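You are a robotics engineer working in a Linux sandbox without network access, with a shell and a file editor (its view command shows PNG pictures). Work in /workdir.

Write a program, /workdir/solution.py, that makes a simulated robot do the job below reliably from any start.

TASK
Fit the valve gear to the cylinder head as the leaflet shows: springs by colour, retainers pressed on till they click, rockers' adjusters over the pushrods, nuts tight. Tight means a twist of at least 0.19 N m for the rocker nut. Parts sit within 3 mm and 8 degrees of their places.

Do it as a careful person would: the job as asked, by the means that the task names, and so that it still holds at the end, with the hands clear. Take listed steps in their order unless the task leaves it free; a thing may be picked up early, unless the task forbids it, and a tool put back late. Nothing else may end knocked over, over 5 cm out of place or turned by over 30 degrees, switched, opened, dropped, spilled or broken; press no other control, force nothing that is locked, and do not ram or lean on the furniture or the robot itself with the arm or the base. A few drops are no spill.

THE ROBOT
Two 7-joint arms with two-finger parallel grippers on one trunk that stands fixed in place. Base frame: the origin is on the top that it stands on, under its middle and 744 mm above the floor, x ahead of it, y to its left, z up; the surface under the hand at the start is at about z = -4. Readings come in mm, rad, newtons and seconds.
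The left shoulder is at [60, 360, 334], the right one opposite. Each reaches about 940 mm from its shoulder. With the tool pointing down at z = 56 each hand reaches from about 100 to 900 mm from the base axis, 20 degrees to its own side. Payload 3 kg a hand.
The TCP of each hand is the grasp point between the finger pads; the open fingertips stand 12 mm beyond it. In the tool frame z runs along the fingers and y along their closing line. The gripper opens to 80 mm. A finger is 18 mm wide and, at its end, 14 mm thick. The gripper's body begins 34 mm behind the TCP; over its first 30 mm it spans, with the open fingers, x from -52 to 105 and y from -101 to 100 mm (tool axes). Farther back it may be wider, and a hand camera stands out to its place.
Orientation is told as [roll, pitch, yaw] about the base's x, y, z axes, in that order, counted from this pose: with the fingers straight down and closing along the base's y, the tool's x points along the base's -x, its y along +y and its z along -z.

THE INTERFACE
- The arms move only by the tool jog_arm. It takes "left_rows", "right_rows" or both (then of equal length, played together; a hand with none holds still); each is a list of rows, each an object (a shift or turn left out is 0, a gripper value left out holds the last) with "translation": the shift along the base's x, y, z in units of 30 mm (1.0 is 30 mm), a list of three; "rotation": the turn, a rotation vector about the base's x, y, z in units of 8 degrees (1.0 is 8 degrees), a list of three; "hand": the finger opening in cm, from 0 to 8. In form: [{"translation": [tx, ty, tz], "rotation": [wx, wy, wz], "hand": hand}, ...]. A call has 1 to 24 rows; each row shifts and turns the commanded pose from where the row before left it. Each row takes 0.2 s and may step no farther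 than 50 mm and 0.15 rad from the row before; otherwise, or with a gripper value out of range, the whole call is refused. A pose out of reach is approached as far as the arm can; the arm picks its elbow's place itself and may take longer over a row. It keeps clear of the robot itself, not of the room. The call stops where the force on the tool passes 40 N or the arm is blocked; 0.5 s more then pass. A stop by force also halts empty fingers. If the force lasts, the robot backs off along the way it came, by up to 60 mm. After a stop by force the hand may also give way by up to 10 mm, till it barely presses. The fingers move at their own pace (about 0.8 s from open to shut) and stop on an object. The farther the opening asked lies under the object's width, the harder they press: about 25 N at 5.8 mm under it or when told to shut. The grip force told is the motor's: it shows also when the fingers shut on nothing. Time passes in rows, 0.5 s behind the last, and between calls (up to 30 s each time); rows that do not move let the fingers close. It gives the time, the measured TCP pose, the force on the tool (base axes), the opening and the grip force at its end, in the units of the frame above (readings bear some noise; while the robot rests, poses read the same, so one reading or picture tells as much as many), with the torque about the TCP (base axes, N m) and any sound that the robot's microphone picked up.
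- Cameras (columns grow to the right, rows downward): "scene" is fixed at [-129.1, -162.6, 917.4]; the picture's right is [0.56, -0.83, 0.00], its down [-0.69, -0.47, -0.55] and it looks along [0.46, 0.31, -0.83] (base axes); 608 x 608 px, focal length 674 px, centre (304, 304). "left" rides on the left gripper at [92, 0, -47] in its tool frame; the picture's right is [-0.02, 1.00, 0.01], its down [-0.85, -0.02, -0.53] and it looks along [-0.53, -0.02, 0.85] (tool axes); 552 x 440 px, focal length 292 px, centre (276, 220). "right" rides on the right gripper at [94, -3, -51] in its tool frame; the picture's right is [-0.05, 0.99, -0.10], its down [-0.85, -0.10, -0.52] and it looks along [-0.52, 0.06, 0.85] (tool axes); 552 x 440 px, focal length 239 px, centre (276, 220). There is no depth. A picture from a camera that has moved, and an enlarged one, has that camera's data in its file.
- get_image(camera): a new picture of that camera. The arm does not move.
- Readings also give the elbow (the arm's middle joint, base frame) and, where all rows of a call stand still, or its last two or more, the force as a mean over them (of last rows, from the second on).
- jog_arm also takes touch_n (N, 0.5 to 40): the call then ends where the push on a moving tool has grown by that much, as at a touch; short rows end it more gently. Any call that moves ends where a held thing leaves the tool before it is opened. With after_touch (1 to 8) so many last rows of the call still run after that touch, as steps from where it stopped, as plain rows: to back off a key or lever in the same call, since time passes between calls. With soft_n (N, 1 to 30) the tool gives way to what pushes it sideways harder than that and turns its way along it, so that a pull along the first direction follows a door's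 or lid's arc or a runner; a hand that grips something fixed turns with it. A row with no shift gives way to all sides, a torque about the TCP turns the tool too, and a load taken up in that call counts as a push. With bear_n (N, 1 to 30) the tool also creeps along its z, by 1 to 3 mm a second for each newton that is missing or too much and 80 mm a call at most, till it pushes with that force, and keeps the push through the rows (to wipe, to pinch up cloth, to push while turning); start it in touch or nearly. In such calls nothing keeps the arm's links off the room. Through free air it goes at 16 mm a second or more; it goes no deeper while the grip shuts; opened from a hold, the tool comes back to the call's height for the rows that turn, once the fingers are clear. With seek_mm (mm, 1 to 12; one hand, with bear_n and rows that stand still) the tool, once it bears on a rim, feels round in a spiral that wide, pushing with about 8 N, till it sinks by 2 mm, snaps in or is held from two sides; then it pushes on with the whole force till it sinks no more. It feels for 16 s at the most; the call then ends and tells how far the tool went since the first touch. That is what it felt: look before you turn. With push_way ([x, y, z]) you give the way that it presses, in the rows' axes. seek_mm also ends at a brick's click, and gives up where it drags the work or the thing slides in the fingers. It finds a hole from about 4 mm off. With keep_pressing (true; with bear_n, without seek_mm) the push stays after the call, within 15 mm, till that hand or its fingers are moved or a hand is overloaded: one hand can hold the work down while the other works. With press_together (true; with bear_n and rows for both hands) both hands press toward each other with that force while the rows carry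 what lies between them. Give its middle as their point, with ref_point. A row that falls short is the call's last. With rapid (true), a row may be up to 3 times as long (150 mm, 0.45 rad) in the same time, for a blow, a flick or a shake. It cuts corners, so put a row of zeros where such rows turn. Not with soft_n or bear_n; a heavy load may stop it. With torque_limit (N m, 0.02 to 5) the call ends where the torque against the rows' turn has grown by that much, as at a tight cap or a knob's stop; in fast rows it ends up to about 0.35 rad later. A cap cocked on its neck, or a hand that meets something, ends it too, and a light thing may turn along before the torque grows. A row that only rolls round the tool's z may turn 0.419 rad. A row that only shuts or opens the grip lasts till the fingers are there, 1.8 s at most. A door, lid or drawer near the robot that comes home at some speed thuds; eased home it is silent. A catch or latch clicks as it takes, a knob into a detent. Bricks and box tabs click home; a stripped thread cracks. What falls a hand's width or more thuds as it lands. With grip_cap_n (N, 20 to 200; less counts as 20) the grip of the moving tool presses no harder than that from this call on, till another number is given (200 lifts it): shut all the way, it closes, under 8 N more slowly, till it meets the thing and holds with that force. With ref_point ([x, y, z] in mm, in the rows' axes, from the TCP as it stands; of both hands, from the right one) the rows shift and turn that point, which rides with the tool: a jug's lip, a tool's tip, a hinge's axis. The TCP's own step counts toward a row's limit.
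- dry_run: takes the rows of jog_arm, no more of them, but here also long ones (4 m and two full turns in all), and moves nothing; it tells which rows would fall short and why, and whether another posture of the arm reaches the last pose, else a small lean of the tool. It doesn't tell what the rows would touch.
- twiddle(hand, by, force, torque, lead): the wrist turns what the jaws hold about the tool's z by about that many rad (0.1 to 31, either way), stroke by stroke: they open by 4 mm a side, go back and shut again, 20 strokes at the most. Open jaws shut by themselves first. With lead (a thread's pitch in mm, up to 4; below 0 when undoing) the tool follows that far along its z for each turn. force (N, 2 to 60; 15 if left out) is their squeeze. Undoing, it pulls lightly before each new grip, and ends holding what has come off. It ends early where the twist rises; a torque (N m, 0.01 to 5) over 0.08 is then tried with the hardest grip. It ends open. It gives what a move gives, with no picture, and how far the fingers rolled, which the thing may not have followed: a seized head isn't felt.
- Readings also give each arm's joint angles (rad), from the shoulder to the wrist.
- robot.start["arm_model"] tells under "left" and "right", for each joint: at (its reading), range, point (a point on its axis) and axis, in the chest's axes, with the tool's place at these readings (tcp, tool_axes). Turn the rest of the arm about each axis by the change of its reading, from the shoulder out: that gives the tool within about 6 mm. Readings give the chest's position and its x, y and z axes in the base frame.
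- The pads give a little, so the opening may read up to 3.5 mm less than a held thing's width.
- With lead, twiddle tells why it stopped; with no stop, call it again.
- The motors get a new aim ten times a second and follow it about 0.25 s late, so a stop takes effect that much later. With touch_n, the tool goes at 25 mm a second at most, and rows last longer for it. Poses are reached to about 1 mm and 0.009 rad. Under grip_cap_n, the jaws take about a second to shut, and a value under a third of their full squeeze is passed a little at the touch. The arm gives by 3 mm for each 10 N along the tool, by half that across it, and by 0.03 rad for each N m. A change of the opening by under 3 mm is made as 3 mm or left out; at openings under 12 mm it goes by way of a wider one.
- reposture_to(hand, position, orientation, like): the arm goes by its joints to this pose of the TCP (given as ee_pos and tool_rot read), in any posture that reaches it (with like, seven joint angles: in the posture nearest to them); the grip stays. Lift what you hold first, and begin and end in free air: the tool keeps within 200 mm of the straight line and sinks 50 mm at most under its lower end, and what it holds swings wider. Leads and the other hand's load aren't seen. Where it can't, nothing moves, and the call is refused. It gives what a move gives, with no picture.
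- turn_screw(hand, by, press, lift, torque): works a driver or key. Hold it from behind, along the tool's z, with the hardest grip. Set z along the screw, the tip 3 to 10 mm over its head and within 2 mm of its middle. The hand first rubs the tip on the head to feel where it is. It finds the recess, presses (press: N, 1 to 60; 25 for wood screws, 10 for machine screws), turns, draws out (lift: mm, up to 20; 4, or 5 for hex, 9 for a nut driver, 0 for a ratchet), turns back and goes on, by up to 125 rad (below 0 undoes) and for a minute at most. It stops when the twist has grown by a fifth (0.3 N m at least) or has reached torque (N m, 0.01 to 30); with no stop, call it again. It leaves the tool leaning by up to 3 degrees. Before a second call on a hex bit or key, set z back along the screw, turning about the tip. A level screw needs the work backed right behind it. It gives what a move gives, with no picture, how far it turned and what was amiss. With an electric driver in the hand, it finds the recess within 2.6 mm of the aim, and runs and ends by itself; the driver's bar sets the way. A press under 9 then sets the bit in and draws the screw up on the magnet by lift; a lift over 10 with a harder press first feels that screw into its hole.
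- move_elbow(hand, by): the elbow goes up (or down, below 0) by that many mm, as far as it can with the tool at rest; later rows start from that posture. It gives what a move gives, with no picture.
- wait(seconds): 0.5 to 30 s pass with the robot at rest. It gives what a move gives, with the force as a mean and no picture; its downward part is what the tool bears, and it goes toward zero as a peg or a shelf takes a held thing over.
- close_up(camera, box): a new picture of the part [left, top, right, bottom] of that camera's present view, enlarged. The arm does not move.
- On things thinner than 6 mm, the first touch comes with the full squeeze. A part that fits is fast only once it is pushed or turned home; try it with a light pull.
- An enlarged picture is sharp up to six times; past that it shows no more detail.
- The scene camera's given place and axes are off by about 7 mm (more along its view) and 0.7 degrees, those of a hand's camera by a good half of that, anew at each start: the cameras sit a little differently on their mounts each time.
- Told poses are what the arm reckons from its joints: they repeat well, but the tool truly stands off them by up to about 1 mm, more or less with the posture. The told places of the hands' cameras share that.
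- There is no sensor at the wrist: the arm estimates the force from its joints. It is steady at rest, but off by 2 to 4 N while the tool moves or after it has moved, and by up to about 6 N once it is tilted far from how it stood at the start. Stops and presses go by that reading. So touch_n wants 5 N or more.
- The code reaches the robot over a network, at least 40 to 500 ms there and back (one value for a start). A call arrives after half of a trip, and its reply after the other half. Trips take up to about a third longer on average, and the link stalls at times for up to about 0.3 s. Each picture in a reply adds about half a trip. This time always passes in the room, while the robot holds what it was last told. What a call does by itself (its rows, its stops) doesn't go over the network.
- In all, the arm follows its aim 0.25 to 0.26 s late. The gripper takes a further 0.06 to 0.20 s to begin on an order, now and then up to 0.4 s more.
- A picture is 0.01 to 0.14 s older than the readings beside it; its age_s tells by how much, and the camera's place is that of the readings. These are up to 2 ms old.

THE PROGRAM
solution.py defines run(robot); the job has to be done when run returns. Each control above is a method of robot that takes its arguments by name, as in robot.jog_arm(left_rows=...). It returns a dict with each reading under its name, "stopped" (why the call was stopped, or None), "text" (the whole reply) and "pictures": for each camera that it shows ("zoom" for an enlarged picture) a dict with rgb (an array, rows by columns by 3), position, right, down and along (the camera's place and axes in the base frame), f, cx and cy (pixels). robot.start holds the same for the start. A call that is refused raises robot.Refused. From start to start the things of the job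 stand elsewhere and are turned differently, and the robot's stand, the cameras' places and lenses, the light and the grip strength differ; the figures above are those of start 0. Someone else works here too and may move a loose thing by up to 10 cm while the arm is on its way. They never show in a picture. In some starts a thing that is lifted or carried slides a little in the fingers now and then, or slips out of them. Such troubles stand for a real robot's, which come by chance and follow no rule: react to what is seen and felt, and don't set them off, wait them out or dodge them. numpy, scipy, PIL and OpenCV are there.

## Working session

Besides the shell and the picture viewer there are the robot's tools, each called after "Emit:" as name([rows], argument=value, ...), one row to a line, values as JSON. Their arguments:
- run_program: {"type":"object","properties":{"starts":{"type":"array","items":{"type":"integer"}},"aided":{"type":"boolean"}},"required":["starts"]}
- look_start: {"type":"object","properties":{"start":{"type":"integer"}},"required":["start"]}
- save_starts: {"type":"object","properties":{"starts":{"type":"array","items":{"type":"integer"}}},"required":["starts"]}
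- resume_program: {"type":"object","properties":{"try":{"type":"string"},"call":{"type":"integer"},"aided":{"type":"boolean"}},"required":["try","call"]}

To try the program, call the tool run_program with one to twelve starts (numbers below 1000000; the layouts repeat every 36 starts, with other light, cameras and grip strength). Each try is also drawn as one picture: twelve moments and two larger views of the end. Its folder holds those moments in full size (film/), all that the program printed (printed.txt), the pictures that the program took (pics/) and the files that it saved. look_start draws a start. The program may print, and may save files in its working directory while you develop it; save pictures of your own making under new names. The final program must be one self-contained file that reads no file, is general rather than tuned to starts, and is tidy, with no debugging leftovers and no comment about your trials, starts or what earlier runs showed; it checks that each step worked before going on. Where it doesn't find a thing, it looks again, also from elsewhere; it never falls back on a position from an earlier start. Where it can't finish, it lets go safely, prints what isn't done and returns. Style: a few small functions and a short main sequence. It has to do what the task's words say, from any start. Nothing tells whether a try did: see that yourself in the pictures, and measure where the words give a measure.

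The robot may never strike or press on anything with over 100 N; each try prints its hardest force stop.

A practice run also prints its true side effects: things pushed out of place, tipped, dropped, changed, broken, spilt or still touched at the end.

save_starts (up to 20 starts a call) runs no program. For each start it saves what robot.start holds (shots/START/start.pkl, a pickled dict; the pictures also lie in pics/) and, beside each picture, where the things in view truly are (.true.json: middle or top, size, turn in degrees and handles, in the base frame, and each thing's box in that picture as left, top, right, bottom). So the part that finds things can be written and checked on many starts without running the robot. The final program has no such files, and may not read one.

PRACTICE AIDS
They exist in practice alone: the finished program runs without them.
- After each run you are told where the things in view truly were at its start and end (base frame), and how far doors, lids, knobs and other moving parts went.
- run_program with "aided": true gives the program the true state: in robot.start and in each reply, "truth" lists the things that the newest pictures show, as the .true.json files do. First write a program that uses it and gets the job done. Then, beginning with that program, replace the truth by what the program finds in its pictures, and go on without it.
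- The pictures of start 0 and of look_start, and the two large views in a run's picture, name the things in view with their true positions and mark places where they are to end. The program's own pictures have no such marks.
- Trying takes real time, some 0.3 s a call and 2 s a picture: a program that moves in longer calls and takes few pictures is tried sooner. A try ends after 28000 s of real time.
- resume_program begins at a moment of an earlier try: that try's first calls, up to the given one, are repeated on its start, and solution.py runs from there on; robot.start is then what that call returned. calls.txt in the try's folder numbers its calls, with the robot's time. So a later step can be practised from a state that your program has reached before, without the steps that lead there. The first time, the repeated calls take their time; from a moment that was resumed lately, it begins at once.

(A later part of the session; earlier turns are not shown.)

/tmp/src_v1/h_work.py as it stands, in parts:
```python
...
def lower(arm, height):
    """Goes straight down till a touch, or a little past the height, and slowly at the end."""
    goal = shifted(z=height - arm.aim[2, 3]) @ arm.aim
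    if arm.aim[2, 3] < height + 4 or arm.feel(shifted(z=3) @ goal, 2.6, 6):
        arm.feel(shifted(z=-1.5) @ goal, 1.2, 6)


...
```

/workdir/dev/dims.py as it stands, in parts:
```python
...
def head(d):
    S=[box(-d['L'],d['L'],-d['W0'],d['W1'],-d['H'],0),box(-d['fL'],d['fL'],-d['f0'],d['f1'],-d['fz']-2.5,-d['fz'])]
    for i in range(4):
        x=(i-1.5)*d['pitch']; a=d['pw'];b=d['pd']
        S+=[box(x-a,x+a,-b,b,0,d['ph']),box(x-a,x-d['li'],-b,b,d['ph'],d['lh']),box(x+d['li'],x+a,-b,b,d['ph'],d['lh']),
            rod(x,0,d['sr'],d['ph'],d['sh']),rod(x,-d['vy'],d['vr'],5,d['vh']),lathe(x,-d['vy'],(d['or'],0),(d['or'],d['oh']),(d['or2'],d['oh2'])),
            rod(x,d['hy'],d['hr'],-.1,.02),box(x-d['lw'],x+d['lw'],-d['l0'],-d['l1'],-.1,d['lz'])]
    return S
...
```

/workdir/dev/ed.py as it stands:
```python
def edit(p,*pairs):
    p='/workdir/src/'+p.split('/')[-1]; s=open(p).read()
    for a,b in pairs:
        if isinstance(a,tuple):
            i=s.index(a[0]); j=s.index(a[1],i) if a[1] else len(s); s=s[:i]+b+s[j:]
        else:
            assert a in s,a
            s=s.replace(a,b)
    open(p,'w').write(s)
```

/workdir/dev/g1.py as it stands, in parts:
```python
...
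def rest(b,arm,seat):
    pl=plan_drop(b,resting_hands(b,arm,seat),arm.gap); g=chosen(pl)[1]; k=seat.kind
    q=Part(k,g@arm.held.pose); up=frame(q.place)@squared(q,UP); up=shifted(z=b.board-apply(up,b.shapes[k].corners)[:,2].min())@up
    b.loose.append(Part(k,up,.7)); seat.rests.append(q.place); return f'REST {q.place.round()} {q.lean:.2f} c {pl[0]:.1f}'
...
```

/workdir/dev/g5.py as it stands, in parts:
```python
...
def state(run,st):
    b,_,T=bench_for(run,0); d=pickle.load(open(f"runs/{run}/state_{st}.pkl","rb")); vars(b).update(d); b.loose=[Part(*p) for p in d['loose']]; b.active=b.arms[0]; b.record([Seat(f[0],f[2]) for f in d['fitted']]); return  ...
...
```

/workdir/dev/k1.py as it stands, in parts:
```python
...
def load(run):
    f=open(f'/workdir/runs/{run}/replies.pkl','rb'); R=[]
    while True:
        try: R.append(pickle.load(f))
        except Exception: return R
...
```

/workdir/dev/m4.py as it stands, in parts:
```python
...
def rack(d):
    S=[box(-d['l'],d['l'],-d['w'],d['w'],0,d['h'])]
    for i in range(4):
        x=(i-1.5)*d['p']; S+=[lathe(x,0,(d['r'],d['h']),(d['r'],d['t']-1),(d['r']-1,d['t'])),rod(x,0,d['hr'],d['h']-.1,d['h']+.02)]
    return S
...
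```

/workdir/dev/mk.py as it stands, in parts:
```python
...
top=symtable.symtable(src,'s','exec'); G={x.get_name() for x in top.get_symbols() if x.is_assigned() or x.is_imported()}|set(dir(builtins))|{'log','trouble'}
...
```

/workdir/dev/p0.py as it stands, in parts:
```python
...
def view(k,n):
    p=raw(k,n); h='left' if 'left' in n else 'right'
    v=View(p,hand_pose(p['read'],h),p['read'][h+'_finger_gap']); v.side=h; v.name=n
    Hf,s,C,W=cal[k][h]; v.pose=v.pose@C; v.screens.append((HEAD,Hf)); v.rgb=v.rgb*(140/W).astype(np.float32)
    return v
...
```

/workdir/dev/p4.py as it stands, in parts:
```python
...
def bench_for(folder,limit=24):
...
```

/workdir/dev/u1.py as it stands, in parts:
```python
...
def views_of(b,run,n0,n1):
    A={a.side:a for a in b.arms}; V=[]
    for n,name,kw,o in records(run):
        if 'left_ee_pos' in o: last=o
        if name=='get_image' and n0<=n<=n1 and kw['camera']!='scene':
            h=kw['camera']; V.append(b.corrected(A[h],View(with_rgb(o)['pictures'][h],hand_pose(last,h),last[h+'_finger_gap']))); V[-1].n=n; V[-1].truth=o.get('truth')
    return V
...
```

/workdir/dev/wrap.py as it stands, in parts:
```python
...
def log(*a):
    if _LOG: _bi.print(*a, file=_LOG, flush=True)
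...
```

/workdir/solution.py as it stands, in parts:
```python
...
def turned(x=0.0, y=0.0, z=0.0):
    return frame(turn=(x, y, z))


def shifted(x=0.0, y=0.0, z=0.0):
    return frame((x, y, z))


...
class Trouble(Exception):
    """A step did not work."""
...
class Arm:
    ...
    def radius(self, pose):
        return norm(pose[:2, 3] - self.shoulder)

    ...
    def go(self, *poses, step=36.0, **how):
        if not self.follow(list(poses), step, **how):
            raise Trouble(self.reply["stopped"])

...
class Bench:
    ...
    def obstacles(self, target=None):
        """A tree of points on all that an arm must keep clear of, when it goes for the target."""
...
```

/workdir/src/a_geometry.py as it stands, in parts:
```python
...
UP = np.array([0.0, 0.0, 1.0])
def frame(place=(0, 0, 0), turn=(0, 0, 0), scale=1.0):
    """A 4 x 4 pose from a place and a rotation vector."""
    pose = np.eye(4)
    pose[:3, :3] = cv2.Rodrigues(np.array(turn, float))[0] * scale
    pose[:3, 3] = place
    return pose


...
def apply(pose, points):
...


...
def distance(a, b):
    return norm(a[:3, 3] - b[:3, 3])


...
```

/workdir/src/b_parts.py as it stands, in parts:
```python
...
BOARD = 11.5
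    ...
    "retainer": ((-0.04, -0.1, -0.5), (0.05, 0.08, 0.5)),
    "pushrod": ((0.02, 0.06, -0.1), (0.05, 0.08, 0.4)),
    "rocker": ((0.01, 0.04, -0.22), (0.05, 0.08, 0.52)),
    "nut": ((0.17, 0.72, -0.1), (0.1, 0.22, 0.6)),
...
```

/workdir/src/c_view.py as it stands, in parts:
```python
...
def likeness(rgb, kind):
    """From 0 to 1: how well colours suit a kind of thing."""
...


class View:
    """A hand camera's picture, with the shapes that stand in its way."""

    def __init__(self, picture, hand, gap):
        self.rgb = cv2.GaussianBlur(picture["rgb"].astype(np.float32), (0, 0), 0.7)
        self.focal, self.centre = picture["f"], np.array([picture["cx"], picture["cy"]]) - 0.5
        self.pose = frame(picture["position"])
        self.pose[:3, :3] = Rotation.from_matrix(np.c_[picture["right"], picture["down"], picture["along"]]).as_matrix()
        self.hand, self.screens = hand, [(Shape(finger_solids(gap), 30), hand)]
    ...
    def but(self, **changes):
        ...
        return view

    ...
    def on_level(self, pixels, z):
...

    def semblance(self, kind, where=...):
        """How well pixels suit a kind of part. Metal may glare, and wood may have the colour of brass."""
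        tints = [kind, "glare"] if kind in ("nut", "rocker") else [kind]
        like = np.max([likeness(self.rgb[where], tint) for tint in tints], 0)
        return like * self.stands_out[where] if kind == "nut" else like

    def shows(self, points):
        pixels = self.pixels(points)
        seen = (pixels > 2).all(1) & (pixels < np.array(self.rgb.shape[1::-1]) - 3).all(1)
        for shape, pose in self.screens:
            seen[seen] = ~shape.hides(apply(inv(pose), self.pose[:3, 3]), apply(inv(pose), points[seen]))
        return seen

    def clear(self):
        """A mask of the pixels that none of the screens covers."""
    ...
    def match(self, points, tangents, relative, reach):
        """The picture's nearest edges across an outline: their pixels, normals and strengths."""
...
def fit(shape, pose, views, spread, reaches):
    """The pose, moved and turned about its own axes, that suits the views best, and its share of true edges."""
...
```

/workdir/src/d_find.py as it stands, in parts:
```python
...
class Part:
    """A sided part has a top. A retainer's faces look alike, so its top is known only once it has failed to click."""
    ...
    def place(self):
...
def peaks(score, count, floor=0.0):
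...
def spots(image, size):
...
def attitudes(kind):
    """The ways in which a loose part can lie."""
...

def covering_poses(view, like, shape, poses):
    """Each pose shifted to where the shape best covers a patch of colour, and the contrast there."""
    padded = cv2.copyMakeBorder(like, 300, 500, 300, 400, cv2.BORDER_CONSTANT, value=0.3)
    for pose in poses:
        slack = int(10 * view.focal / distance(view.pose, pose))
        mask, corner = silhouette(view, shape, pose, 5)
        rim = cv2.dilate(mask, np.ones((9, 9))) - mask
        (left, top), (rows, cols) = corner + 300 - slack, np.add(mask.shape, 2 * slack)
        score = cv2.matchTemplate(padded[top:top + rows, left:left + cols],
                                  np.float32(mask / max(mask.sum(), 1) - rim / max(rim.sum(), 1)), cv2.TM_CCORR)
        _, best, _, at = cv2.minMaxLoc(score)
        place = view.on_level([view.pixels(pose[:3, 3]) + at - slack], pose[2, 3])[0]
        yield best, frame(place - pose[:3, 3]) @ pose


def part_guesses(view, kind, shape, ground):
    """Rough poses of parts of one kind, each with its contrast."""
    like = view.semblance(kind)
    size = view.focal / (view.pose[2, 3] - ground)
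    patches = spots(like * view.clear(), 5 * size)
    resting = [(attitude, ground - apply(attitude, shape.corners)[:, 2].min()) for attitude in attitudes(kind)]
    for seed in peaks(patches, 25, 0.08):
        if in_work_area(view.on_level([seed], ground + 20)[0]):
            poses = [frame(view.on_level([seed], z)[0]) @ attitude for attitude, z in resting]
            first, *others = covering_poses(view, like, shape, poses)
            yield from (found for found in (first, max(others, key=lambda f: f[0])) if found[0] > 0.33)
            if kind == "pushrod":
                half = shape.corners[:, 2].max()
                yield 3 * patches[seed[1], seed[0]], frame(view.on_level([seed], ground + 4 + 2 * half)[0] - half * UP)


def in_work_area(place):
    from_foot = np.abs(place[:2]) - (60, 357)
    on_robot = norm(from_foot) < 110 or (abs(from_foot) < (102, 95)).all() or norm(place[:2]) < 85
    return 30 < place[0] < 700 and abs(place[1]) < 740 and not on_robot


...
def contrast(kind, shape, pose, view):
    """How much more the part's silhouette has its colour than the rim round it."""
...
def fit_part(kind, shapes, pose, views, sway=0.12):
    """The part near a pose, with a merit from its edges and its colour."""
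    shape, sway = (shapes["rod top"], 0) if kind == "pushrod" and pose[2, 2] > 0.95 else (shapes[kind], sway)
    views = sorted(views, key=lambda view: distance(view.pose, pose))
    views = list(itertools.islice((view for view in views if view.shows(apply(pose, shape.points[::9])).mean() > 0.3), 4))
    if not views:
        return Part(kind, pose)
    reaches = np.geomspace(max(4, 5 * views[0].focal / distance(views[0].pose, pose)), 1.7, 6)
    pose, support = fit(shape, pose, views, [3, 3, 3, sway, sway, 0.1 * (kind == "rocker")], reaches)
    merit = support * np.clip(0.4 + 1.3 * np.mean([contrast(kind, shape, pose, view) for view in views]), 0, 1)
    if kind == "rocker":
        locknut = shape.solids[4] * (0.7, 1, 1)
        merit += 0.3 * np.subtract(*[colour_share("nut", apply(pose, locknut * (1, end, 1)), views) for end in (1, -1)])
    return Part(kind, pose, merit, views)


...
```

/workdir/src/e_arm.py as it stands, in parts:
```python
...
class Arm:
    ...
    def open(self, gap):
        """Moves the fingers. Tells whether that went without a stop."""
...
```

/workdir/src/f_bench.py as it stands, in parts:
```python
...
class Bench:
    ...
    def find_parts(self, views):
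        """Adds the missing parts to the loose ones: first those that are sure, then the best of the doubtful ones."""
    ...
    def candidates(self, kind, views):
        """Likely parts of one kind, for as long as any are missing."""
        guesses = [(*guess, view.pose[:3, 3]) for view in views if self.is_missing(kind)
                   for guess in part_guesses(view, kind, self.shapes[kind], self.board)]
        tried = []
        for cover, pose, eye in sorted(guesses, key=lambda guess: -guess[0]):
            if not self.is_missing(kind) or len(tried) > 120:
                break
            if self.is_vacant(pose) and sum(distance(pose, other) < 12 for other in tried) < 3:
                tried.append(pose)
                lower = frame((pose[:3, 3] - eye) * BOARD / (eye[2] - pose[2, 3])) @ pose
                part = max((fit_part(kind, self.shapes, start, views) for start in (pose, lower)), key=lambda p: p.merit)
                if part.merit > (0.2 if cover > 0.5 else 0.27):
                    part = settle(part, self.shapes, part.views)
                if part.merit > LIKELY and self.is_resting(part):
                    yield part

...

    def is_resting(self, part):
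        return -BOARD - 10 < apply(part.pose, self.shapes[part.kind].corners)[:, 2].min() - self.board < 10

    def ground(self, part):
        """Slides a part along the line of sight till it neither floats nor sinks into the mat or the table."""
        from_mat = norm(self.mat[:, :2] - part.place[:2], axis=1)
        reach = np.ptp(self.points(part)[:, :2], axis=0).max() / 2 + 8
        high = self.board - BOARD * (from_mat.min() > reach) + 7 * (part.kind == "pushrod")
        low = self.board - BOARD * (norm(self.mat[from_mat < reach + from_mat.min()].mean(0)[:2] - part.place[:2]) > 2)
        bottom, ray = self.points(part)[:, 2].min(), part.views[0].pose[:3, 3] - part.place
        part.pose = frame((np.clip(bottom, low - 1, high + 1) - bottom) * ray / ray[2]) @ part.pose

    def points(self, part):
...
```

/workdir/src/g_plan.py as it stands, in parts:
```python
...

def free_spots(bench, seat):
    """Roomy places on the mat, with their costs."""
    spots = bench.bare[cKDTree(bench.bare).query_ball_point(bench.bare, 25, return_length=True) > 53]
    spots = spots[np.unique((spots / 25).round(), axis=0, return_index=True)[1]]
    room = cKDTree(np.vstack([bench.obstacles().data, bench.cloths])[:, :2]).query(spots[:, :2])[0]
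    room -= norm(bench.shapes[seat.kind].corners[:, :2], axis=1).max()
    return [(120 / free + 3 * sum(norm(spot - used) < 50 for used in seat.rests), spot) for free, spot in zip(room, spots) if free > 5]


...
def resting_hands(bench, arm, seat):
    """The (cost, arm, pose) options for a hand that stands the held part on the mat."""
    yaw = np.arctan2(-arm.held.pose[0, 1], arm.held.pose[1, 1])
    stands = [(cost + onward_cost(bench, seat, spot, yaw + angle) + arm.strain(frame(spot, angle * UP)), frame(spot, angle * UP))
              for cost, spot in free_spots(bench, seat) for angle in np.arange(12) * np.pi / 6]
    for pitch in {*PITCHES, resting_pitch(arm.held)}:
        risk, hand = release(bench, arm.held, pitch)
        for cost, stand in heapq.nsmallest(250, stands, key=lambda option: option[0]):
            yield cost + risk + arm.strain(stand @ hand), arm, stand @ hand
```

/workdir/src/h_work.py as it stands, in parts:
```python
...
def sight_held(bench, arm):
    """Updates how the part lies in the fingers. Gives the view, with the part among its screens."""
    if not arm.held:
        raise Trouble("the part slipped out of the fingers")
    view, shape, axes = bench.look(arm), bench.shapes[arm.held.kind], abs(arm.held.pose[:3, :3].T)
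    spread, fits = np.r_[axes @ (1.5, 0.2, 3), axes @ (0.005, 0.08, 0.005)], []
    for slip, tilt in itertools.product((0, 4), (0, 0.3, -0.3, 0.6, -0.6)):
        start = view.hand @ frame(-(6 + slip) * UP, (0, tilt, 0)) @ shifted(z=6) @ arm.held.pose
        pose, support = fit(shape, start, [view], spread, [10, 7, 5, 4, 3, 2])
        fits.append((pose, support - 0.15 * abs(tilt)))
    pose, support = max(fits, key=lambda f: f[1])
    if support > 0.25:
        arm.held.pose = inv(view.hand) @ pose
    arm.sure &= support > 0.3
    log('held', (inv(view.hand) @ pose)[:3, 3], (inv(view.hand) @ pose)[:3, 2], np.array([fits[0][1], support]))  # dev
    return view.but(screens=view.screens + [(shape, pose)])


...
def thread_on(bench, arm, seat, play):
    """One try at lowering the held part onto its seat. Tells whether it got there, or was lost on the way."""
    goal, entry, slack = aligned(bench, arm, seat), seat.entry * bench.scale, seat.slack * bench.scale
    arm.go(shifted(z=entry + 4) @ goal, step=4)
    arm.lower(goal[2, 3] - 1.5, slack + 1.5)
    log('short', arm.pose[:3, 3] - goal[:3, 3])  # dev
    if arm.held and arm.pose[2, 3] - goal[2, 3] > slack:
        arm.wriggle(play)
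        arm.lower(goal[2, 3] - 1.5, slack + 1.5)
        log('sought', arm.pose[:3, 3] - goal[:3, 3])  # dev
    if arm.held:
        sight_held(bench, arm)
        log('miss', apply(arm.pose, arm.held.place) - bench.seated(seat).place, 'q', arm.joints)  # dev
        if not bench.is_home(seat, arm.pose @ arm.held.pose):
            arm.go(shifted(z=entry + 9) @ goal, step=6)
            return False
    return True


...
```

```bash
cd /workdir/dev; python3 - <<'E'
from ed import edit
edit('b_parts.py',('''    "pushrod": ((0.02, 0.06, -0.1), (0.05, 0.08, 0.4)),
''','''    "pushrod": ((0.01, 0.04, -0.22), (0.05, 0.08, 0.52)),
    "rod top": ((0.02, 0.06, -0.1), (0.05, 0.08, 0.4)),
'''))
edit('c_view.py',('''    def semblance(self, kind, where=...):
        """How well pixels suit a kind of part. Metal may glare, and wood may have the colour of brass."""
        tints = [kind, "glare"] if kind in ("nut", "rocker") else [kind]
        like = np.max([likeness(self.rgb[where], tint) for tint in tints], 0)
        return like * self.stands_out[where] if kind == "nut" else like
''','''    def semblance(self, kind, where=...):
        """How well pixels suit a kind of part. Wood may have the colour of brass."""
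        like = part_likeness(self.rgb[where], kind)
        return like * self.stands_out[where] if kind == "nut" else like

    def evened(self, kind):
        """The view with the bright stripes on one kind of part toned down."""
        def colours(pixels):
            rgb = self.colours(pixels)
            return rgb / 2 + 30 + 70 * part_likeness(rgb, kind)[..., None]

        return self.but(colours=colours)
'''),('''class View:''','''def part_likeness(rgb, kind):
    return np.maximum(likeness(rgb, kind), likeness(rgb, "glare") if kind in ("nut", "rocker", "pushrod") else 0)


class View:'''))
edit('d_find.py',(('def part_guesses','def in_work_area'),'''def part_guesses(view, kind, shape, ground):
    """Rough poses of parts of one kind, each with its contrast."""
    def seeds(look):
        patches = spots(view.semblance(look) * view.clear(), 5 * view.focal / (view.pose[2, 3] - ground))
        return [(patches[seed[1], seed[0]], seed) for seed in peaks(patches, 25, 0.08)
                if in_work_area(view.on_level([seed], ground + 20)[0])]

    like, half = view.semblance(kind), shape.corners[:, 2].max()
    resting = [(attitude, ground - apply(attitude, shape.corners)[:, 2].min()) for attitude in attitudes(kind)]
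    for _, seed in seeds(kind):
        poses = [frame(view.on_level([seed], z)[0]) @ attitude for attitude, z in resting]
        first, *others = covering_poses(view, like, shape, poses)
        yield from (found for found in (first, max(others, key=lambda f: f[0])) if found[0] > 0.33)
    for strength, seed in seeds("rod top") if kind == "pushrod" else []:
        yield 3 * strength, frame(view.on_level([seed], ground + 4 + 2 * half)[0] - half * UP)


'''),('''    shape, sway = (shapes["rod top"], 0) if kind == "pushrod" and pose[2, 2] > 0.95 else (shapes[kind], sway)
    views = sorted(views, key=lambda view: distance(view.pose, pose))
''','''    look, sway = ("rod top", 0) if kind == "pushrod" and pose[2, 2] > 0.95 else (kind, sway)
    shape, views = shapes[look], sorted(views, key=lambda view: distance(view.pose, pose))
'''),('''    pose, support = fit(shape, pose, views, [3, 3, 3, sway, sway, 0.1 * (kind == "rocker")], reaches)
    merit = support * np.clip(0.4 + 1.3 * np.mean([contrast(kind,''','''    plain = [view.evened(look) if look == "pushrod" else view for view in views]
    pose, support = fit(shape, pose, plain, [3, 3, 3, sway, sway, 0.1 * (kind == "rocker")], reaches)
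    merit = support * np.clip(0.4 + 1.3 * np.mean([contrast(look,'''))
edit('f_bench.py',('''                lower = frame((pose[:3, 3] - eye) * BOARD / (eye[2] - pose[2, 3])) @ pose
                part = max((fit_part(kind, self.shapes, start, views) for start in (pose, lower)), key=lambda p: p.merit)
''','''                ray, rises = eye - pose[:3, 3], {0, -BOARD, max(self.highest_rest(kind, pose) - 7, 0)}
                part = max((fit_part(kind, self.shapes, frame(rise * ray / ray[2]) @ pose, views) for rise in rises),
                           key=lambda rival: rival.merit)
'''),(('    def is_resting','        bottom, ray ='),'''    def highest_rest(self, kind, pose):
        """How far above the mat a part may rest. A pushrod may stand in the rack or on top of it."""
        by_rack = (norm(self.rack[:, :2] - pose[:2, 3], axis=1) < 30).any()
        return (22 * self.scale if by_rack else 7) * (kind == "pushrod")

    def is_resting(self, part):
        return -BOARD - 10 < self.points(part)[:, 2].min() - self.board < max(10, self.highest_rest(part.kind, part.pose) + 3)

    def ground(self, part):
        """Slides a part along the line of sight till it neither floats nor sinks into the mat or the table."""
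        from_mat = norm(self.mat[:, :2] - part.place[:2], axis=1)
        reach = np.ptp(self.points(part)[:, :2], axis=0).max() / 2 + 8 if abs(np.sin(2 * part.lean)) > 0.2 else 10
        high = self.board - BOARD * (from_mat.min() > reach) + self.highest_rest(part.kind, part.pose)
        low = self.board - BOARD * (norm(self.mat[from_mat < reach + from_mat.min()].mean(0)[:2] - part.place[:2]) > 2)
'''))
edit('g_plan.py',('def free_spots(bench, seat):','def free_spots(bench, seat, held):'),
('''    room -= norm(bench.shapes[seat.kind].corners[:, :2], axis=1).max()
''','''    room -= norm((bench.points(held) - held.place)[:, :2], axis=1).max()
'''),('free_spots(bench, seat) for','free_spots(bench, seat, arm.held) for'))
edit('h_work.py',('''    for slip, tilt in itertools.product((0, 4), (0, 0.3, -0.3, 0.6, -0.6)):
''','''    for slip, tilt in itertools.product((0, 4, -4.5, 8, -9, 12), (0, 0.3, -0.3, 0.6, -0.6)):
        if abs(slip) > 4 and max(support for _, support in fits) > 0.5:
            break
'''),('arm.lower(goal[2, 3] - 1.5, slack + 1.5)','arm.lower(goal[2, 3] - 10, slack + 10)'))
E
cd ..; python3 dev/mk.py; cat > dev/u4.py <<'E'
from u1 import *
import p4
CASES=[('046_start51','pushrod4',a,c,(234,154,16)) for a,c in ((678,712),(718,752),(761,795),(672,672),(755,755),(841,841),(923,923))]+[('046_start46','pushrod4',a,c,(359,390,66)) for a,c in ((771,806),(811,845),(854,888),(767,767),(848,848))]
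def one(c):
    run,st,n0,n1,P=c; b=state(run,st); b.loose=[p for p in b.loose if p.kind!='pushrod']; V=views_of(b,run,n0,n1); t0=time.time(); b.find_parts(V)
    return c,[(p.place.round(1),round(float(p.lean),2),round(float(p.merit),2)) for p in b.loose if p.kind=='pushrod'],round(time.time()-t0)
if __name__=='__main__':
    with mp.Pool(2) as P:
        for s in P.imap(one,CASES): print(*s,flush=True)
E
export OMP_NUM_THREADS=1 OPENBLAS_NUM_THREADS=1; python3 dev/u4.py
```

```text
LINT name nut_yaw
LINT global grind_tight nut_yaw
LINT global tighten nut_yaw
('046_start51', 'pushrod4', 678, 712, (234, 154, 16)) [] 8
('046_start51', 'pushrod4', 718, 752, (234, 154, 16)) [] 8
('046_start51', 'pushrod4', 761, 795, (234, 154, 16)) [] 7
('046_start51', 'pushrod4', 672, 672, (234, 154, 16)) [(array([215.3, 142.8,  16.9]), 1.51, 0.68)] 1
('046_start51', 'pushrod4', 755, 755, (234, 154, 16)) [(array([236.6, 154.4,  17.3]), 1.5, 0.68)] 0
('046_start51', 'pushrod4', 841, 841, (234, 154, 16)) [(array([231.5, 151.6,  17. ]), 1.51, 0.68)] 0
('046_start51', 'pushrod4', 923, 923, (234, 154, 16)) [(array([215.2, 142.3,  17.3]), 1.5, 0.63)] 1
('046_start46', 'pushrod4', 771, 806, (359, 390, 66)) [(array([359.6, 390.1,  65.3]), 0.0, 0.62)] 3
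('046_start46', 'pushrod4', 811, 845, (359, 390, 66)) [(array([359.3, 389.8,  65.4]), 0.0, 0.58)] 8
('046_start46', 'pushrod4', 854, 888, (359, 390, 66)) [(array([359.8, 390.2,  64.8]), 0.0, 0.54)] 7
('046_start46', 'pushrod4', 767, 767, (359, 390, 66)) [] 1
('046_start46', 'pushrod4', 848, 848, (359, 390, 66)) [(array([526. , 333.7,  12.1]), 1.55, 0.42)] 0
```

```bash
cd /workdir/dev; python3 - <<'E'
from ed import edit
edit('d_find.py',('def covering_poses(view, like, shape, poses):','def covering_poses(view, like, shape, poses, reach):'),
('slack = int(10 * view.focal','slack = int(reach * view.focal'),
('covering_poses(view, like, shape, poses)\n','covering_poses(view, like, shape, poses, 30 if kind == "pushrod" else 10)\n'),
('yield 3 * strength','yield 2 * strength'))
E
cd ..; grep -n 'covering_poses' -A14 src/d_find.py | head -18; export OMP_NUM_THREADS=1 OPENBLAS_NUM_THREADS=1; python3 dev/u4.py
```

```text
57:def covering_poses(view, like, shape, poses, reach):
58-    """Each pose shifted to where the shape best covers a patch of colour, and the contrast there."""
59-    padded = cv2.copyMakeBorder(like, 300, 500, 300, 400, cv2.BORDER_CONSTANT, value=0.3)
60-    for pose in poses:
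61-        slack = int(reach * view.focal / distance(view.pose, pose))
62-        mask, corner = silhouette(view, shape, pose, 5)
63-        rim = cv2.dilate(mask, np.ones((9, 9))) - mask
64-        (left, top), (rows, cols) = corner + 300 - slack, np.add(mask.shape, 2 * slack)
65-        score = cv2.matchTemplate(padded[top:top + rows, left:left + cols],
66-                                  np.float32(mask / max(mask.sum(), 1) - rim / max(rim.sum(), 1)), cv2.TM_CCORR)
67-        _, best, _, at = cv2.minMaxLoc(score)
68-        place = view.on_level([view.pixels(pose[:3, 3]) + at - slack], pose[2, 3])[0]
69-        yield best, frame(place - pose[:3, 3]) @ pose
70-
71-
--
83:        first, *others = covering_poses(view, like, shape, poses, 30 if kind == "pushrod" else 10)
84-        yield from (found for found in (first, max(others, key=lambda f: f[0])) if found[0] > 0.33)
('046_start51', 'pushrod4', 678, 712, (234, 154, 16)) [(array([235. , 152.8,  16.7]), 1.52, 0.57)] 11
('046_start51', 'pushrod4', 718, 752, (234, 154, 16)) [(array([235.1, 152.6,  18.3]), 1.47, 0.6)] 10
('046_start51', 'pushrod4', 761, 795, (234, 154, 16)) [(array([235.1, 153.5,  16.6]), 1.52, 0.55)] 10
('046_start51', 'pushrod4', 672, 672, (234, 154, 16)) [(array([236.7, 154.6,  16.5]), 1.52, 0.66)] 1
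('046_start51', 'pushrod4', 755, 755, (234, 154, 16)) [(array([236.6, 154.4,  17.3]), 1.5, 0.68)] 0
('046_start51', 'pushrod4', 841, 841, (234, 154, 16)) [(array([231.5, 151.6,  17. ]), 1.51, 0.68)] 0
('046_start51', 'pushrod4', 923, 923, (234, 154, 16)) [(array([236.6, 154.9,  15.6]), 1.55, 0.65)] 1
('046_start46', 'pushrod4', 771, 806, (359, 390, 66)) [(array([359.6, 390.1,  65.3]), 0.0, 0.62)] 5
('046_start46', 'pushrod4', 811, 845, (359, 390, 66)) [(array([359.3, 389.8,  65.4]), 0.0, 0.58)] 9
('046_start46', 'pushrod4', 854, 888, (359, 390, 66)) [(array([359.8, 390.2,  64.9]), 0.0, 0.55)] 9
('046_start46', 'pushrod4', 767, 767, (359, 390, 66)) [] 1
('046_start46', 'pushrod4', 848, 848, (359, 390, 66)) [(array([473.7, 295.4,  13.8]), 1.51, 0.48)] 1
```

```bash
cd /workdir/dev; python3 - <<'E'
from ed import edit
edit('d_find.py',('slack = int(reach * view.focal / distance(view.pose, pose))','slack = min(int(reach * view.focal / distance(view.pose, pose)), 90)'))
E
cd ..; cat > dev/u5.py <<'E'
from u1 import *
def one(run):
    b,V,T=bench_for(run,16); d=pickle.load(open(f'runs/{run}/stock.pkl','rb')); vars(b).update(d); L=[Part(*p) for p in d['loose']]; b.rack=np.zeros((0,3))
    b.loose=[p for p in L if p.kind!='pushrod']; R=[p for p in L if p.kind=='pushrod']; b.is_missing=lambda k:k=='pushrod'; t0=time.time(); b.find_parts(V)
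    F=[p for p in b.loose if p.kind=='pushrod']; good=[p for p in F if min(distance(p.pose,r.pose) for r in R)<5]
    return run,len(R),len(good),np.array([p.merit for p in good]),[(*p.place.round().astype(int).tolist(),round(float(p.lean),1),round(float(p.merit),2)) for p in F if p not in good],round(time.time()-t0)
if __name__=='__main__':
    with mp.Pool(2) as P:
        for s in P.imap(one,[f for f in RUNS if f not in('028_start42','028_start45')]): print(*s,flush=True)
E
export OMP_NUM_THREADS=1 OPENBLAS_NUM_THREADS=1; timeout 570 python3 dev/u5.py
```

```text
025_start36 4 4 [0.63 0.62 0.61 0.59] [] 9
025_start38 4 4 [0.63 0.59 0.57 0.55] [] 9
025_start39 4 4 [0.53 0.5  0.49 0.48] [] 10
027_start1 4 4 [0.63 0.63 0.6  0.59] [] 10
027_start10 4 4 [0.55 0.54 0.54 0.54] [(676, 386, 12, 1.6, 0.41)] 9
027_start13 4 4 [0.59 0.56 0.54 0.52] [] 9
027_start2 4 4 [0.59 0.59 0.57 0.55] [] 9
027_start27 4 4 [0.53 0.51 0.49 0.48] [] 9
027_start7 4 4 [0.61 0.6  0.57 0.53] [] 9
028_start40 4 4 [0.66 0.68 0.62 0.61] [] 8
028_start41 4 4 [0.64 0.67 0.6  0.59] [] 9
028_start44 4 4 [0.57 0.56 0.54 0.53] [] 9
028_start46 4 4 [0.58 0.56 0.56 0.55] [] 8
028_start47 4 4 [0.64 0.62 0.6  0.59] [] 9
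028_start48 4 4 [0.55 0.53 0.53 0.53] [] 8
028_start49 4 4 [0.54 0.54 0.54 0.52] [] 8
028_start50 4 4 [0.61 0.6  0.59 0.58] [] 8
028_start51 4 4 [0.56 0.55 0.52 0.51] [] 9
028_start52 4 4 [0.6  0.59 0.56 0.5 ] [] 8
029_start42 4 4 [0.52 0.47 0.46 0.42] [] 10
029_start45 4 4 [0.58 0.57 0.55 0.46] [] 9
029_start53 4 4 [0.57 0.56 0.56 0.56] [(504, -502, 44, 0.0, 0.42)] 9
029_start54 4 4 [0.6  0.59 0.58 0.56] [] 8
029_start55 4 4 [0.65 0.67 0.66 0.66] [] 8
029_start56 4 4 [0.64 0.62 0.61 0.59] [] 8
029_start57 4 4 [0.61 0.6  0.58 0.58] [] 8
029_start58 4 4 [0.61 0.61 0.6  0.59] [(635, -629, 33, 0.0, 0.49)] 10
029_start59 4 4 [0.6  0.6  0.59 0.58] [] 9
029_start60 4 4 [0.63 0.61 0.6  0.6 ] [] 8
030_start61 4 4 [0.66 0.63 0.63 0.61] [] 8
030_start62 4 4 [0.6  0.6  0.58 0.46] [] 8
030_start64 4 4 [0.62 0.61 0.6  0.6 ] [] 9
030_start65 4 4 [0.61 0.54 0.53 0.47] [] 10
030_start66 4 4 [0.57 0.54 0.54 0.5 ] [] 9
030_start67 4 4 [0.6  0.58 0.57 0.53] [] 9
030_start68 4 4 [0.66 0.51 0.47 0.44] [] 9
030_start69 4 4 [0.62 0.61 0.57 0.56] [] 10
030_start70 4 4 [0.62 0.61 0.59 0.54] [] 10
030_start71 4 4 [0.62 0.61 0.61 0.57] [] 9
```

```bash
cd /workdir; cat > dev/k8.py <<'E'
import re,glob,pickle,numpy as np
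n=0
for f in sorted(glob.glob('runs/03[4-9]_*/log.txt')+glob.glob('runs/04*/log.txt')):
    try: H=pickle.load(open(f.replace('log.txt','cal.pkl'),'rb'))['head']
    except Exception: continue
    held=False; L=open(f,errors='ignore').readlines()
    for i,l in enumerate(L):
        if l.startswith('PICK'): kind=' '.join(l.split()[1:3]); lean=l.split('lean')[1].split()[0]; ph='pick'; n+=1
        if l.startswith(('INSERT','SET DOWN')): ph=l[:6]
        if l.startswith('gap '): held=float(l.split()[1])>5
        if l.startswith(('miss','rests','top')): held=False
        m=re.match(r'  #\d+ (jog|rep) . t=\S+ (\{.*\})? ?\[([^\]]*)\].* g(-?[\d.]+)/(-?[\d.]+)',l)
        if m and held:
            P=np.array(m[3].split(','),float)
            if float(m[5])<3 and float(m[4])>5: held=False
            elif float(m[4])<4 or 'left the tool' in l:
                held=False; print(f[5:-8],kind,lean,ph,P.round(),'rel head',(np.linalg.inv(H)@np.r_[P,1])[:2].round())
print(n,'picks')
E
python3 dev/k8.py
```

```text
034_start44 nut 4 0.0 INSERT [ 290. -710.  300.] rel head [748.  46.]
034_start50 blue spring 0.0 pick [351. 361.  76.] rel head [-229.   10.]
035_start46 rocker 3 0.19 pick [ 326. -306.  212.] rel head [393.  51.]
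035_start49 rocker 4 3.05 SET DO [ 429. -139.   49.] rel head [314. 108.]
038_start46 red spring 0.0 pick [268. 323.  77.] rel head [-237.   13.]
038_start46 red spring 0.0 pick [277. 254. 197.] rel head [-168.   20.]
038_start46 blue spring 0.0 pick [383. 114. 206.] rel head [-25. 121.]
038_start50 red spring 0.0 pick [379. 434. 202.] rel head [-306.   23.]
038_start50 retainer 2 0.0 SET DO [391. -38.  52.] rel head [155. 125.]
038_start50 retainer 4 0.0 SET DO [356. -57. 202.] rel head [181.  95.]
041_start36 red spring 0.0 pick [367. 470. 192.] rel head [-276.   49.]
041_start36 pushrod 1 0.0 pick [413. 467. 105.] rel head [-276.   96.]
041_start43 rocker 1 0.05 INSERT [336. -35. 193.] rel head [251.  28.]
041_start43 rocker 4 0.01 pick [466. -85. 182.] rel head [291. 161.]
044_start46 blue spring 0.0 pick [342. 387. 170.] rel head [-299.   89.]
044_start49 red spring 0.0 pick [276. 488.  71.] rel head [-331.  101.]
044_start49 red spring 0.0 pick [364. -46. 197.] rel head [209.  65.]
044_start49 red spring 0.0 pick [ 364. -102.  203.] rel head [264.  52.]
044_start49 pushrod 1 0.0 pick [380. 332. 107.] rel head [-155.  166.]
044_start49 pushrod 2 0.0 SET DO [366. -58. 116.] rel head [221.  65.]
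044_start49 rocker 1 0.08 pick [ 436. -199.   54.] rel head [375. 101.]
044_start50 red spring 0.0 INSERT [321. -23. 202.] rel head [154.  53.]
044_start50 retainer 4 0.78 pick [203. 248.  40.] rel head [ -90. -115.]
046_start42 red spring 0.0 pick [259. 161.  76.] rel head [-281.   47.]
046_start46 retainer 3 0.0 pick [380.  90. 212.] rel head [ -1. 117.]
046_start46 pushrod 1 0.0 pick [371. 287. 112.] rel head [-198.  114.]
046_start46 rocker 2 0.07 INSERT [284.  -4. 212.] rel head [90. 19.]
046_start51 pushrod 4 1.53 pick [ 457. -100.  165.] rel head [ 55. 133.]
046_start51 rocker 3 0.1 pick [ 291. -355.   61.] rel head [281. -72.]
046_start51 rocker 3 0.07 pick [ 469. -286.  202.] rel head [241. 115.]
046_start56 nut 4 0.0 pick [ 369. -406.  194.] rel head [323.  58.]
1163 picks
```

```bash
cd /workdir; cat > dev/chaos2.py <<'E'

_rng=None; _seize=seize; _drops=[]; _fill2=fill; _bad=set()
def seize(bench, arm, grip):
    global _rng
    _rng=_rng or np.random.default_rng(int(abs(bench.head[1,3])*1000))
    _seize(bench, arm, grip); k=arm.held.kind
    if k=='pushrod' and len(_drops)<2:
        _drops.append(k)
        for _ in range(200):
            a=_rng.uniform(0,6.3); P=arm.pose[:3,3]+_rng.uniform(45,90)*np.array([np.cos(a),np.sin(a),0]); P[2]=bench.board
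            if norm(bench.bare-P,axis=1).min()<6 and bench.obstacles().query(P)[0]>22 and arm.radius(frame(P))>290: break
        P[2]=arm.aim[2,3]; top=frame(P-arm.aim[:3,3])@arm.aim; arm.go(top); arm.go(shifted(z=bench.board+140-P[2])@top@turned(y=0.3))
        log('PRINT CHAOS',k,arm.pose[:3,3].round()); arm.open(arm.gap+10); arm.open(0)
        raise Trouble('the part slipped out of the fingers')
def fill(b, seat):
    if ({'retainer':'spring','nut':'rocker'}.get(seat.step),seat.station) in _bad: return
    try: _fill2(b, seat)
    except (RuntimeError,Trouble) as e:
        if 'calls' in str(e): raise
        _bi.print('FAIL',seat,e); log('PRINT FAIL'); _bad.add((seat.step,seat.station))
E
python3 dev/mk.py - - "seat.station==1 or seat.step=='pushrod'"; cat dev/chaos2.py >> solution.py; python3 -c "import ast;ast.parse(open('solution.py').read())"
```

```text
LINT name nut_yaw
LINT global grind_tight nut_yaw
LINT global tighten nut_yaw
```

Emit:
run_program(starts=[57,58,59,60], aided=true)

```text
start 57: the program ran to its end; ended at 1437 s after 660 calls; force stops 0; side effects: none; picture: runs/047_start57/film.png
truly, at the start (base frame, mm): cylinder head middle [310.0, -21.0, 63.0], turned -96.0 degrees; red valve spring middle [368.0, 165.0, 24.0], turned -84.0 degrees; pushrod middle [411.0, 156.0, 45.0], turned 54.0 degrees; rocker arm middle [426.0, -173.0, 18.0], turned 124.0 degrees; blue valve spring middle [370.0, 329.0, 24.0], turned -66.0 degrees; pushrod middle [420.0, 204.0, 45.0], turned 90.0 degrees; rocker arm middle [421.0, 29.0, 18.0], turned -139.0 degrees; blue valve spring middle [366.0, 216.0, 24.0], turned -10.0 degrees; pushrod middle [429.0, 252.0, 45.0], turned -147.0 degrees; rocker arm middle [222.0, -394.0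, 11.0], turned 30.0 degrees; red valve spring middle [345.0, 285.0, 24.0], turned 44.0 degrees; pushrod middle [438.0, 299.0, 45.0], turned -8.0 degrees; rocker arm middle [332.0, -416.0, 7.0], turned 115.0 degrees; spring retainer middle [243.0, 300.0, 11.0], turned 114.0 degrees; rocker nut middle [238.0, -176.0, 16.0], turned 120.0 degrees; spring retainer middle [311.0, 250.0, 11.0], turned 59.0 degrees
truly, at the end (base frame, mm): cylinder head middle [311.0, -21.0, 63.0], turned -96.0 degrees; red valve spring middle [368.0, 165.0, 24.0], turned -84.0 degrees; pushrod middle [338.0, -50.0, 62.0], turned -53.0 degrees; rocker arm middle [313.0, 4.0, 102.0], turned -97.0 degrees; blue valve spring middle [370.0, 329.0, 24.0], turned -66.0 degrees; pushrod middle [332.0, -100.0, 62.0], turned 60.0 degrees; rocker arm middle [421.0, 29.0, 18.0], turned -139.0 degrees; blue valve spring middle [282.0, 7.0, 68.0], turned -7.0 degrees; pushrod middle [349.0, 51.0, 62.0], turned -62.0 degrees; rocker arm middle [216.0, -396.0, 5.0], turned -163.0 degrees; red valve spring middle [345.0, 285.0, 24.0], turned 44.0 degrees; pushrod middle [343.0, 1.0, 62.0], turned 54.0 degrees; rocker arm middle [332.0, -416.0, 7.0], turned 115.0 degrees; spring retainer middle [243.0, 300.0, 11.0], turned 114.0 degrees; rocker nut middle [238.0, -176.0, 16.0], turned 120.0 degrees; spring retainer middle [311.0, 250.0, 11.0], turned 59.0 degrees

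start 58: the program ran to its end; ended at 1502 s after 725 calls; force stops 0; side effects: none; picture: runs/047_start58/film.png
truly, at the start (base frame, mm): cylinder head middle [333.0, -96.0, 70.0], turned -76.0 degrees; red valve spring middle [290.0, 165.0, 27.0], turned -97.0 degrees; pushrod middle [424.0, 89.0, 50.0], turned -56.0 degrees; rocker arm middle [563.0, -439.0, 21.0], turned 29.0 degrees; blue valve spring middle [265.0, 274.0, 27.0], turned -139.0 degrees; pushrod middle [416.0, 141.0, 50.0], turned 72.0 degrees; rocker arm middle [443.0, -456.0, 21.0], turned 5.0 degrees; blue valve spring middle [305.0, 119.0, 27.0], turned -76.0 degrees; pushrod middle [407.0, 192.0, 50.0], turned 63.0 degrees; rocker arm middle [482.0, -127.0, 21.0], turned 48.0 degrees; red valve spring middle [326.0, 87.0, 27.0], turned 139.0 degrees; pushrod middle [398.0, 244.0, 50.0], turned 19.0 degrees; rocker arm middle [423.0, -343.0, 21.0], turned 83.0 degrees; spring retainer middle [168.0, 231.0, 14.0], turned -22.0 degrees; rocker nut middle [279.0, -285.0, 18.0], turned -150.0 degrees; spring retainer middle [230.0, 192.0, 14.0], turned -120.0 degrees
truly, at the end (base frame, mm): cylinder head middle [333.0, -96.0, 70.0], turned -76.0 degrees; red valve spring middle [290.0, 165.0, 27.0], turned -97.0 degrees; pushrod middle [370.0, -116.0, 69.0], turned -70.0 degrees; rocker arm middle [325.0, -71.0, 111.0], turned -76.0 degrees; blue valve spring middle [265.0, 274.0, 27.0], turned -139.0 degrees; pushrod middle [383.0, -168.0, 69.0], turned 114.0 degrees; rocker arm middle [443.0, -456.0, 21.0], turned 5.0 degrees; blue valve spring middle [292.0, -78.0, 75.0], turned -19.0 degrees; pushrod middle [344.0, -9.0, 69.0], turned -34.0 degrees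; rocker arm middle [482.0, -127.0, 21.0], turned 48.0 degrees; red valve spring middle [326.0, 87.0, 27.0], turned 139.0 degrees; pushrod middle [358.0, -62.0, 69.0], turned -84.0 degrees; rocker arm middle [423.0, -343.0, 21.0], turned 83.0 degrees; spring retainer middle [168.0, 231.0, 14.0], turned -22.0 degrees; rocker nut middle [279.0, -285.0, 18.0], turned -150.0 degrees; spring retainer middle [230.0, 192.0, 14.0], turned -120.0 degrees

start 59: the program ran to its end; ended at 1182 s after 612 calls; force stops 0; side effects: none; picture: runs/047_start59/film.png
truly, at the start (base frame, mm): cylinder head middle [312.0, -104.0, 68.0], turned -71.0 degrees; red valve spring middle [347.0, 91.0, 28.0], turned -158.0 degrees; pushrod middle [353.0, 227.0, 49.0], turned 86.0 degrees; rocker arm middle [440.0, -261.0, 22.0], turned 28.0 degrees; blue valve spring middle [309.0, 158.0, 28.0], turned -74.0 degrees; pushrod middle [367.0, 180.0, 49.0], turned 20.0 degrees; rocker arm middle [353.0, -355.0, 22.0], turned 80.0 degrees; blue valve spring middle [321.0, 52.0, 28.0], turned -117.0 degrees; pushrod middle [382.0, 134.0, 49.0], turned -6.0 degrees; rocker arm middle [268.0, -492.0, 22.0], turned -31.0 degrees; red valve spring middle [297.0, 219.0, 28.0], turned 114.0 degrees; pushrod middle [397.0, 88.0, 49.0], turned -146.0 degrees; rocker arm middle [371.0, -503.0, 22.0], turned -176.0 degrees; spring retainer middle [108.0, 134.0, 4.0], turned 120.0 degrees; rocker nut middle [246.0, -328.0, 20.0], turned 43.0 degrees; spring retainer middle [211.0, 163.0, 15.0], turned -20.0 degrees
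truly, at the end (base frame, mm): cylinder head middle [314.0, -103.0, 68.0], turned -72.0 degrees; red valve spring middle [347.0, 92.0, 28.0], turned -158.0 degrees; pushrod middle [334.0, -70.0, 67.0], turned -8.0 degrees; rocker arm middle [304.0, -80.0, 106.0], turned -73.0 degrees; blue valve spring middle [309.0, 158.0, 28.0], turned -74.0 degrees; pushrod middle [350.0, -118.0, 67.0], turned 96.0 degrees; rocker arm middle [353.0, -355.0, 22.0], turned 80.0 degrees; blue valve spring middle [275.0, -90.0, 72.0], turned -4.0 degrees; pushrod middle [366.0, -166.0, 67.0], turned 78.0 degrees; rocker arm middle [269.0, -492.0, 22.0], turned -31.0 degrees; red valve spring middle [297.0, 219.0, 28.0], turned 114.0 degrees; pushrod middle [318.0, -22.0, 67.0], turned 92.0 degrees; rocker arm middle [371.0, -503.0, 22.0], turned -176.0 degrees; spring retainer middle [108.0, 134.0, 4.0], turned 120.0 degrees; rocker nut middle [246.0, -328.0, 20.0], turned 43.0 degrees; spring retainer middle [211.0, 164.0, 15.0], turned -20.0 degrees

start 60: the program ran to its end; ended at 2057 s after 1036 calls; force stops 0; side effects: none; picture: runs/047_start60/film.png
truly, at the start (base frame, mm): cylinder head middle [305.0, 0.0, 69.0], turned -87.0 degrees; red valve spring middle [326.0, 247.0, 27.0], turned -67.0 degrees; pushrod middle [428.0, 208.0, 49.0], turned 178.0 degrees; rocker arm middle [446.0, -245.0, 21.0], turned -111.0 degrees; blue valve spring middle [350.0, 360.0, 27.0], turned -171.0 degrees; pushrod middle [422.0, 259.0, 49.0], turned -85.0 degrees; rocker arm middle [498.0, -283.0, 16.0], turned -36.0 degrees; blue valve spring middle [351.0, 196.0, 27.0], turned 8.0 degrees; pushrod middle [417.0, 310.0, 49.0], turned -144.0 degrees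; rocker arm middle [354.0, -281.0, 21.0], turned 113.0 degrees; red valve spring middle [304.0, 305.0, 27.0], turned -109.0 degrees; pushrod middle [411.0, 361.0, 49.0], turned 30.0 degrees; rocker arm middle [242.0, -347.0, 21.0], turned 97.0 degrees; spring retainer middle [161.0, 255.0, 3.0], turned -67.0 degrees; rocker nut middle [221.0, -160.0, 19.0], turned 49.0 degrees; spring retainer middle [244.0, 294.0, 14.0], turned -28.0 degrees
truly, at the end (base frame, mm): cylinder head middle [305.0, 0.0, 69.0], turned -87.0 degrees; red valve spring middle [326.0, 247.0, 27.0], turned -67.0 degrees; pushrod middle [337.0, -25.0, 68.0], turned -110.0 degrees; rocker arm middle [303.0, 27.0, 109.0], turned -88.0 degrees; blue valve spring middle [350.0, 360.0, 27.0], turned -171.0 degrees; pushrod middle [498.0, -53.0, 4.0], turned 1.0 degrees; rocker arm middle [498.0, -283.0, 16.0], turned -36.0 degrees; blue valve spring middle [269.0, 25.0, 74.0], turned 10.0 degrees; pushrod middle [333.0, 81.0, 68.0], turned -74.0 degrees; rocker arm middle [354.0, -281.0, 21.0], turned 113.0 degrees; red valve spring middle [304.0, 305.0, 27.0], turned -109.0 degrees; pushrod middle [335.0, 28.0, 68.0], turned -103.0 degrees; rocker arm middle [242.0, -347.0, 21.0], turned 97.0 degrees; spring retainer middle [161.0, 255.0, 3.0], turned -67.0 degrees; rocker nut middle [302.0, 27.0, 125.0], turned 73.0 degrees; spring retainer middle [269.0, 25.0, 96.0], turned -67.0 degrees
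FAIL pushrod 4 dev cap: Trying again, as no free way was found.
```

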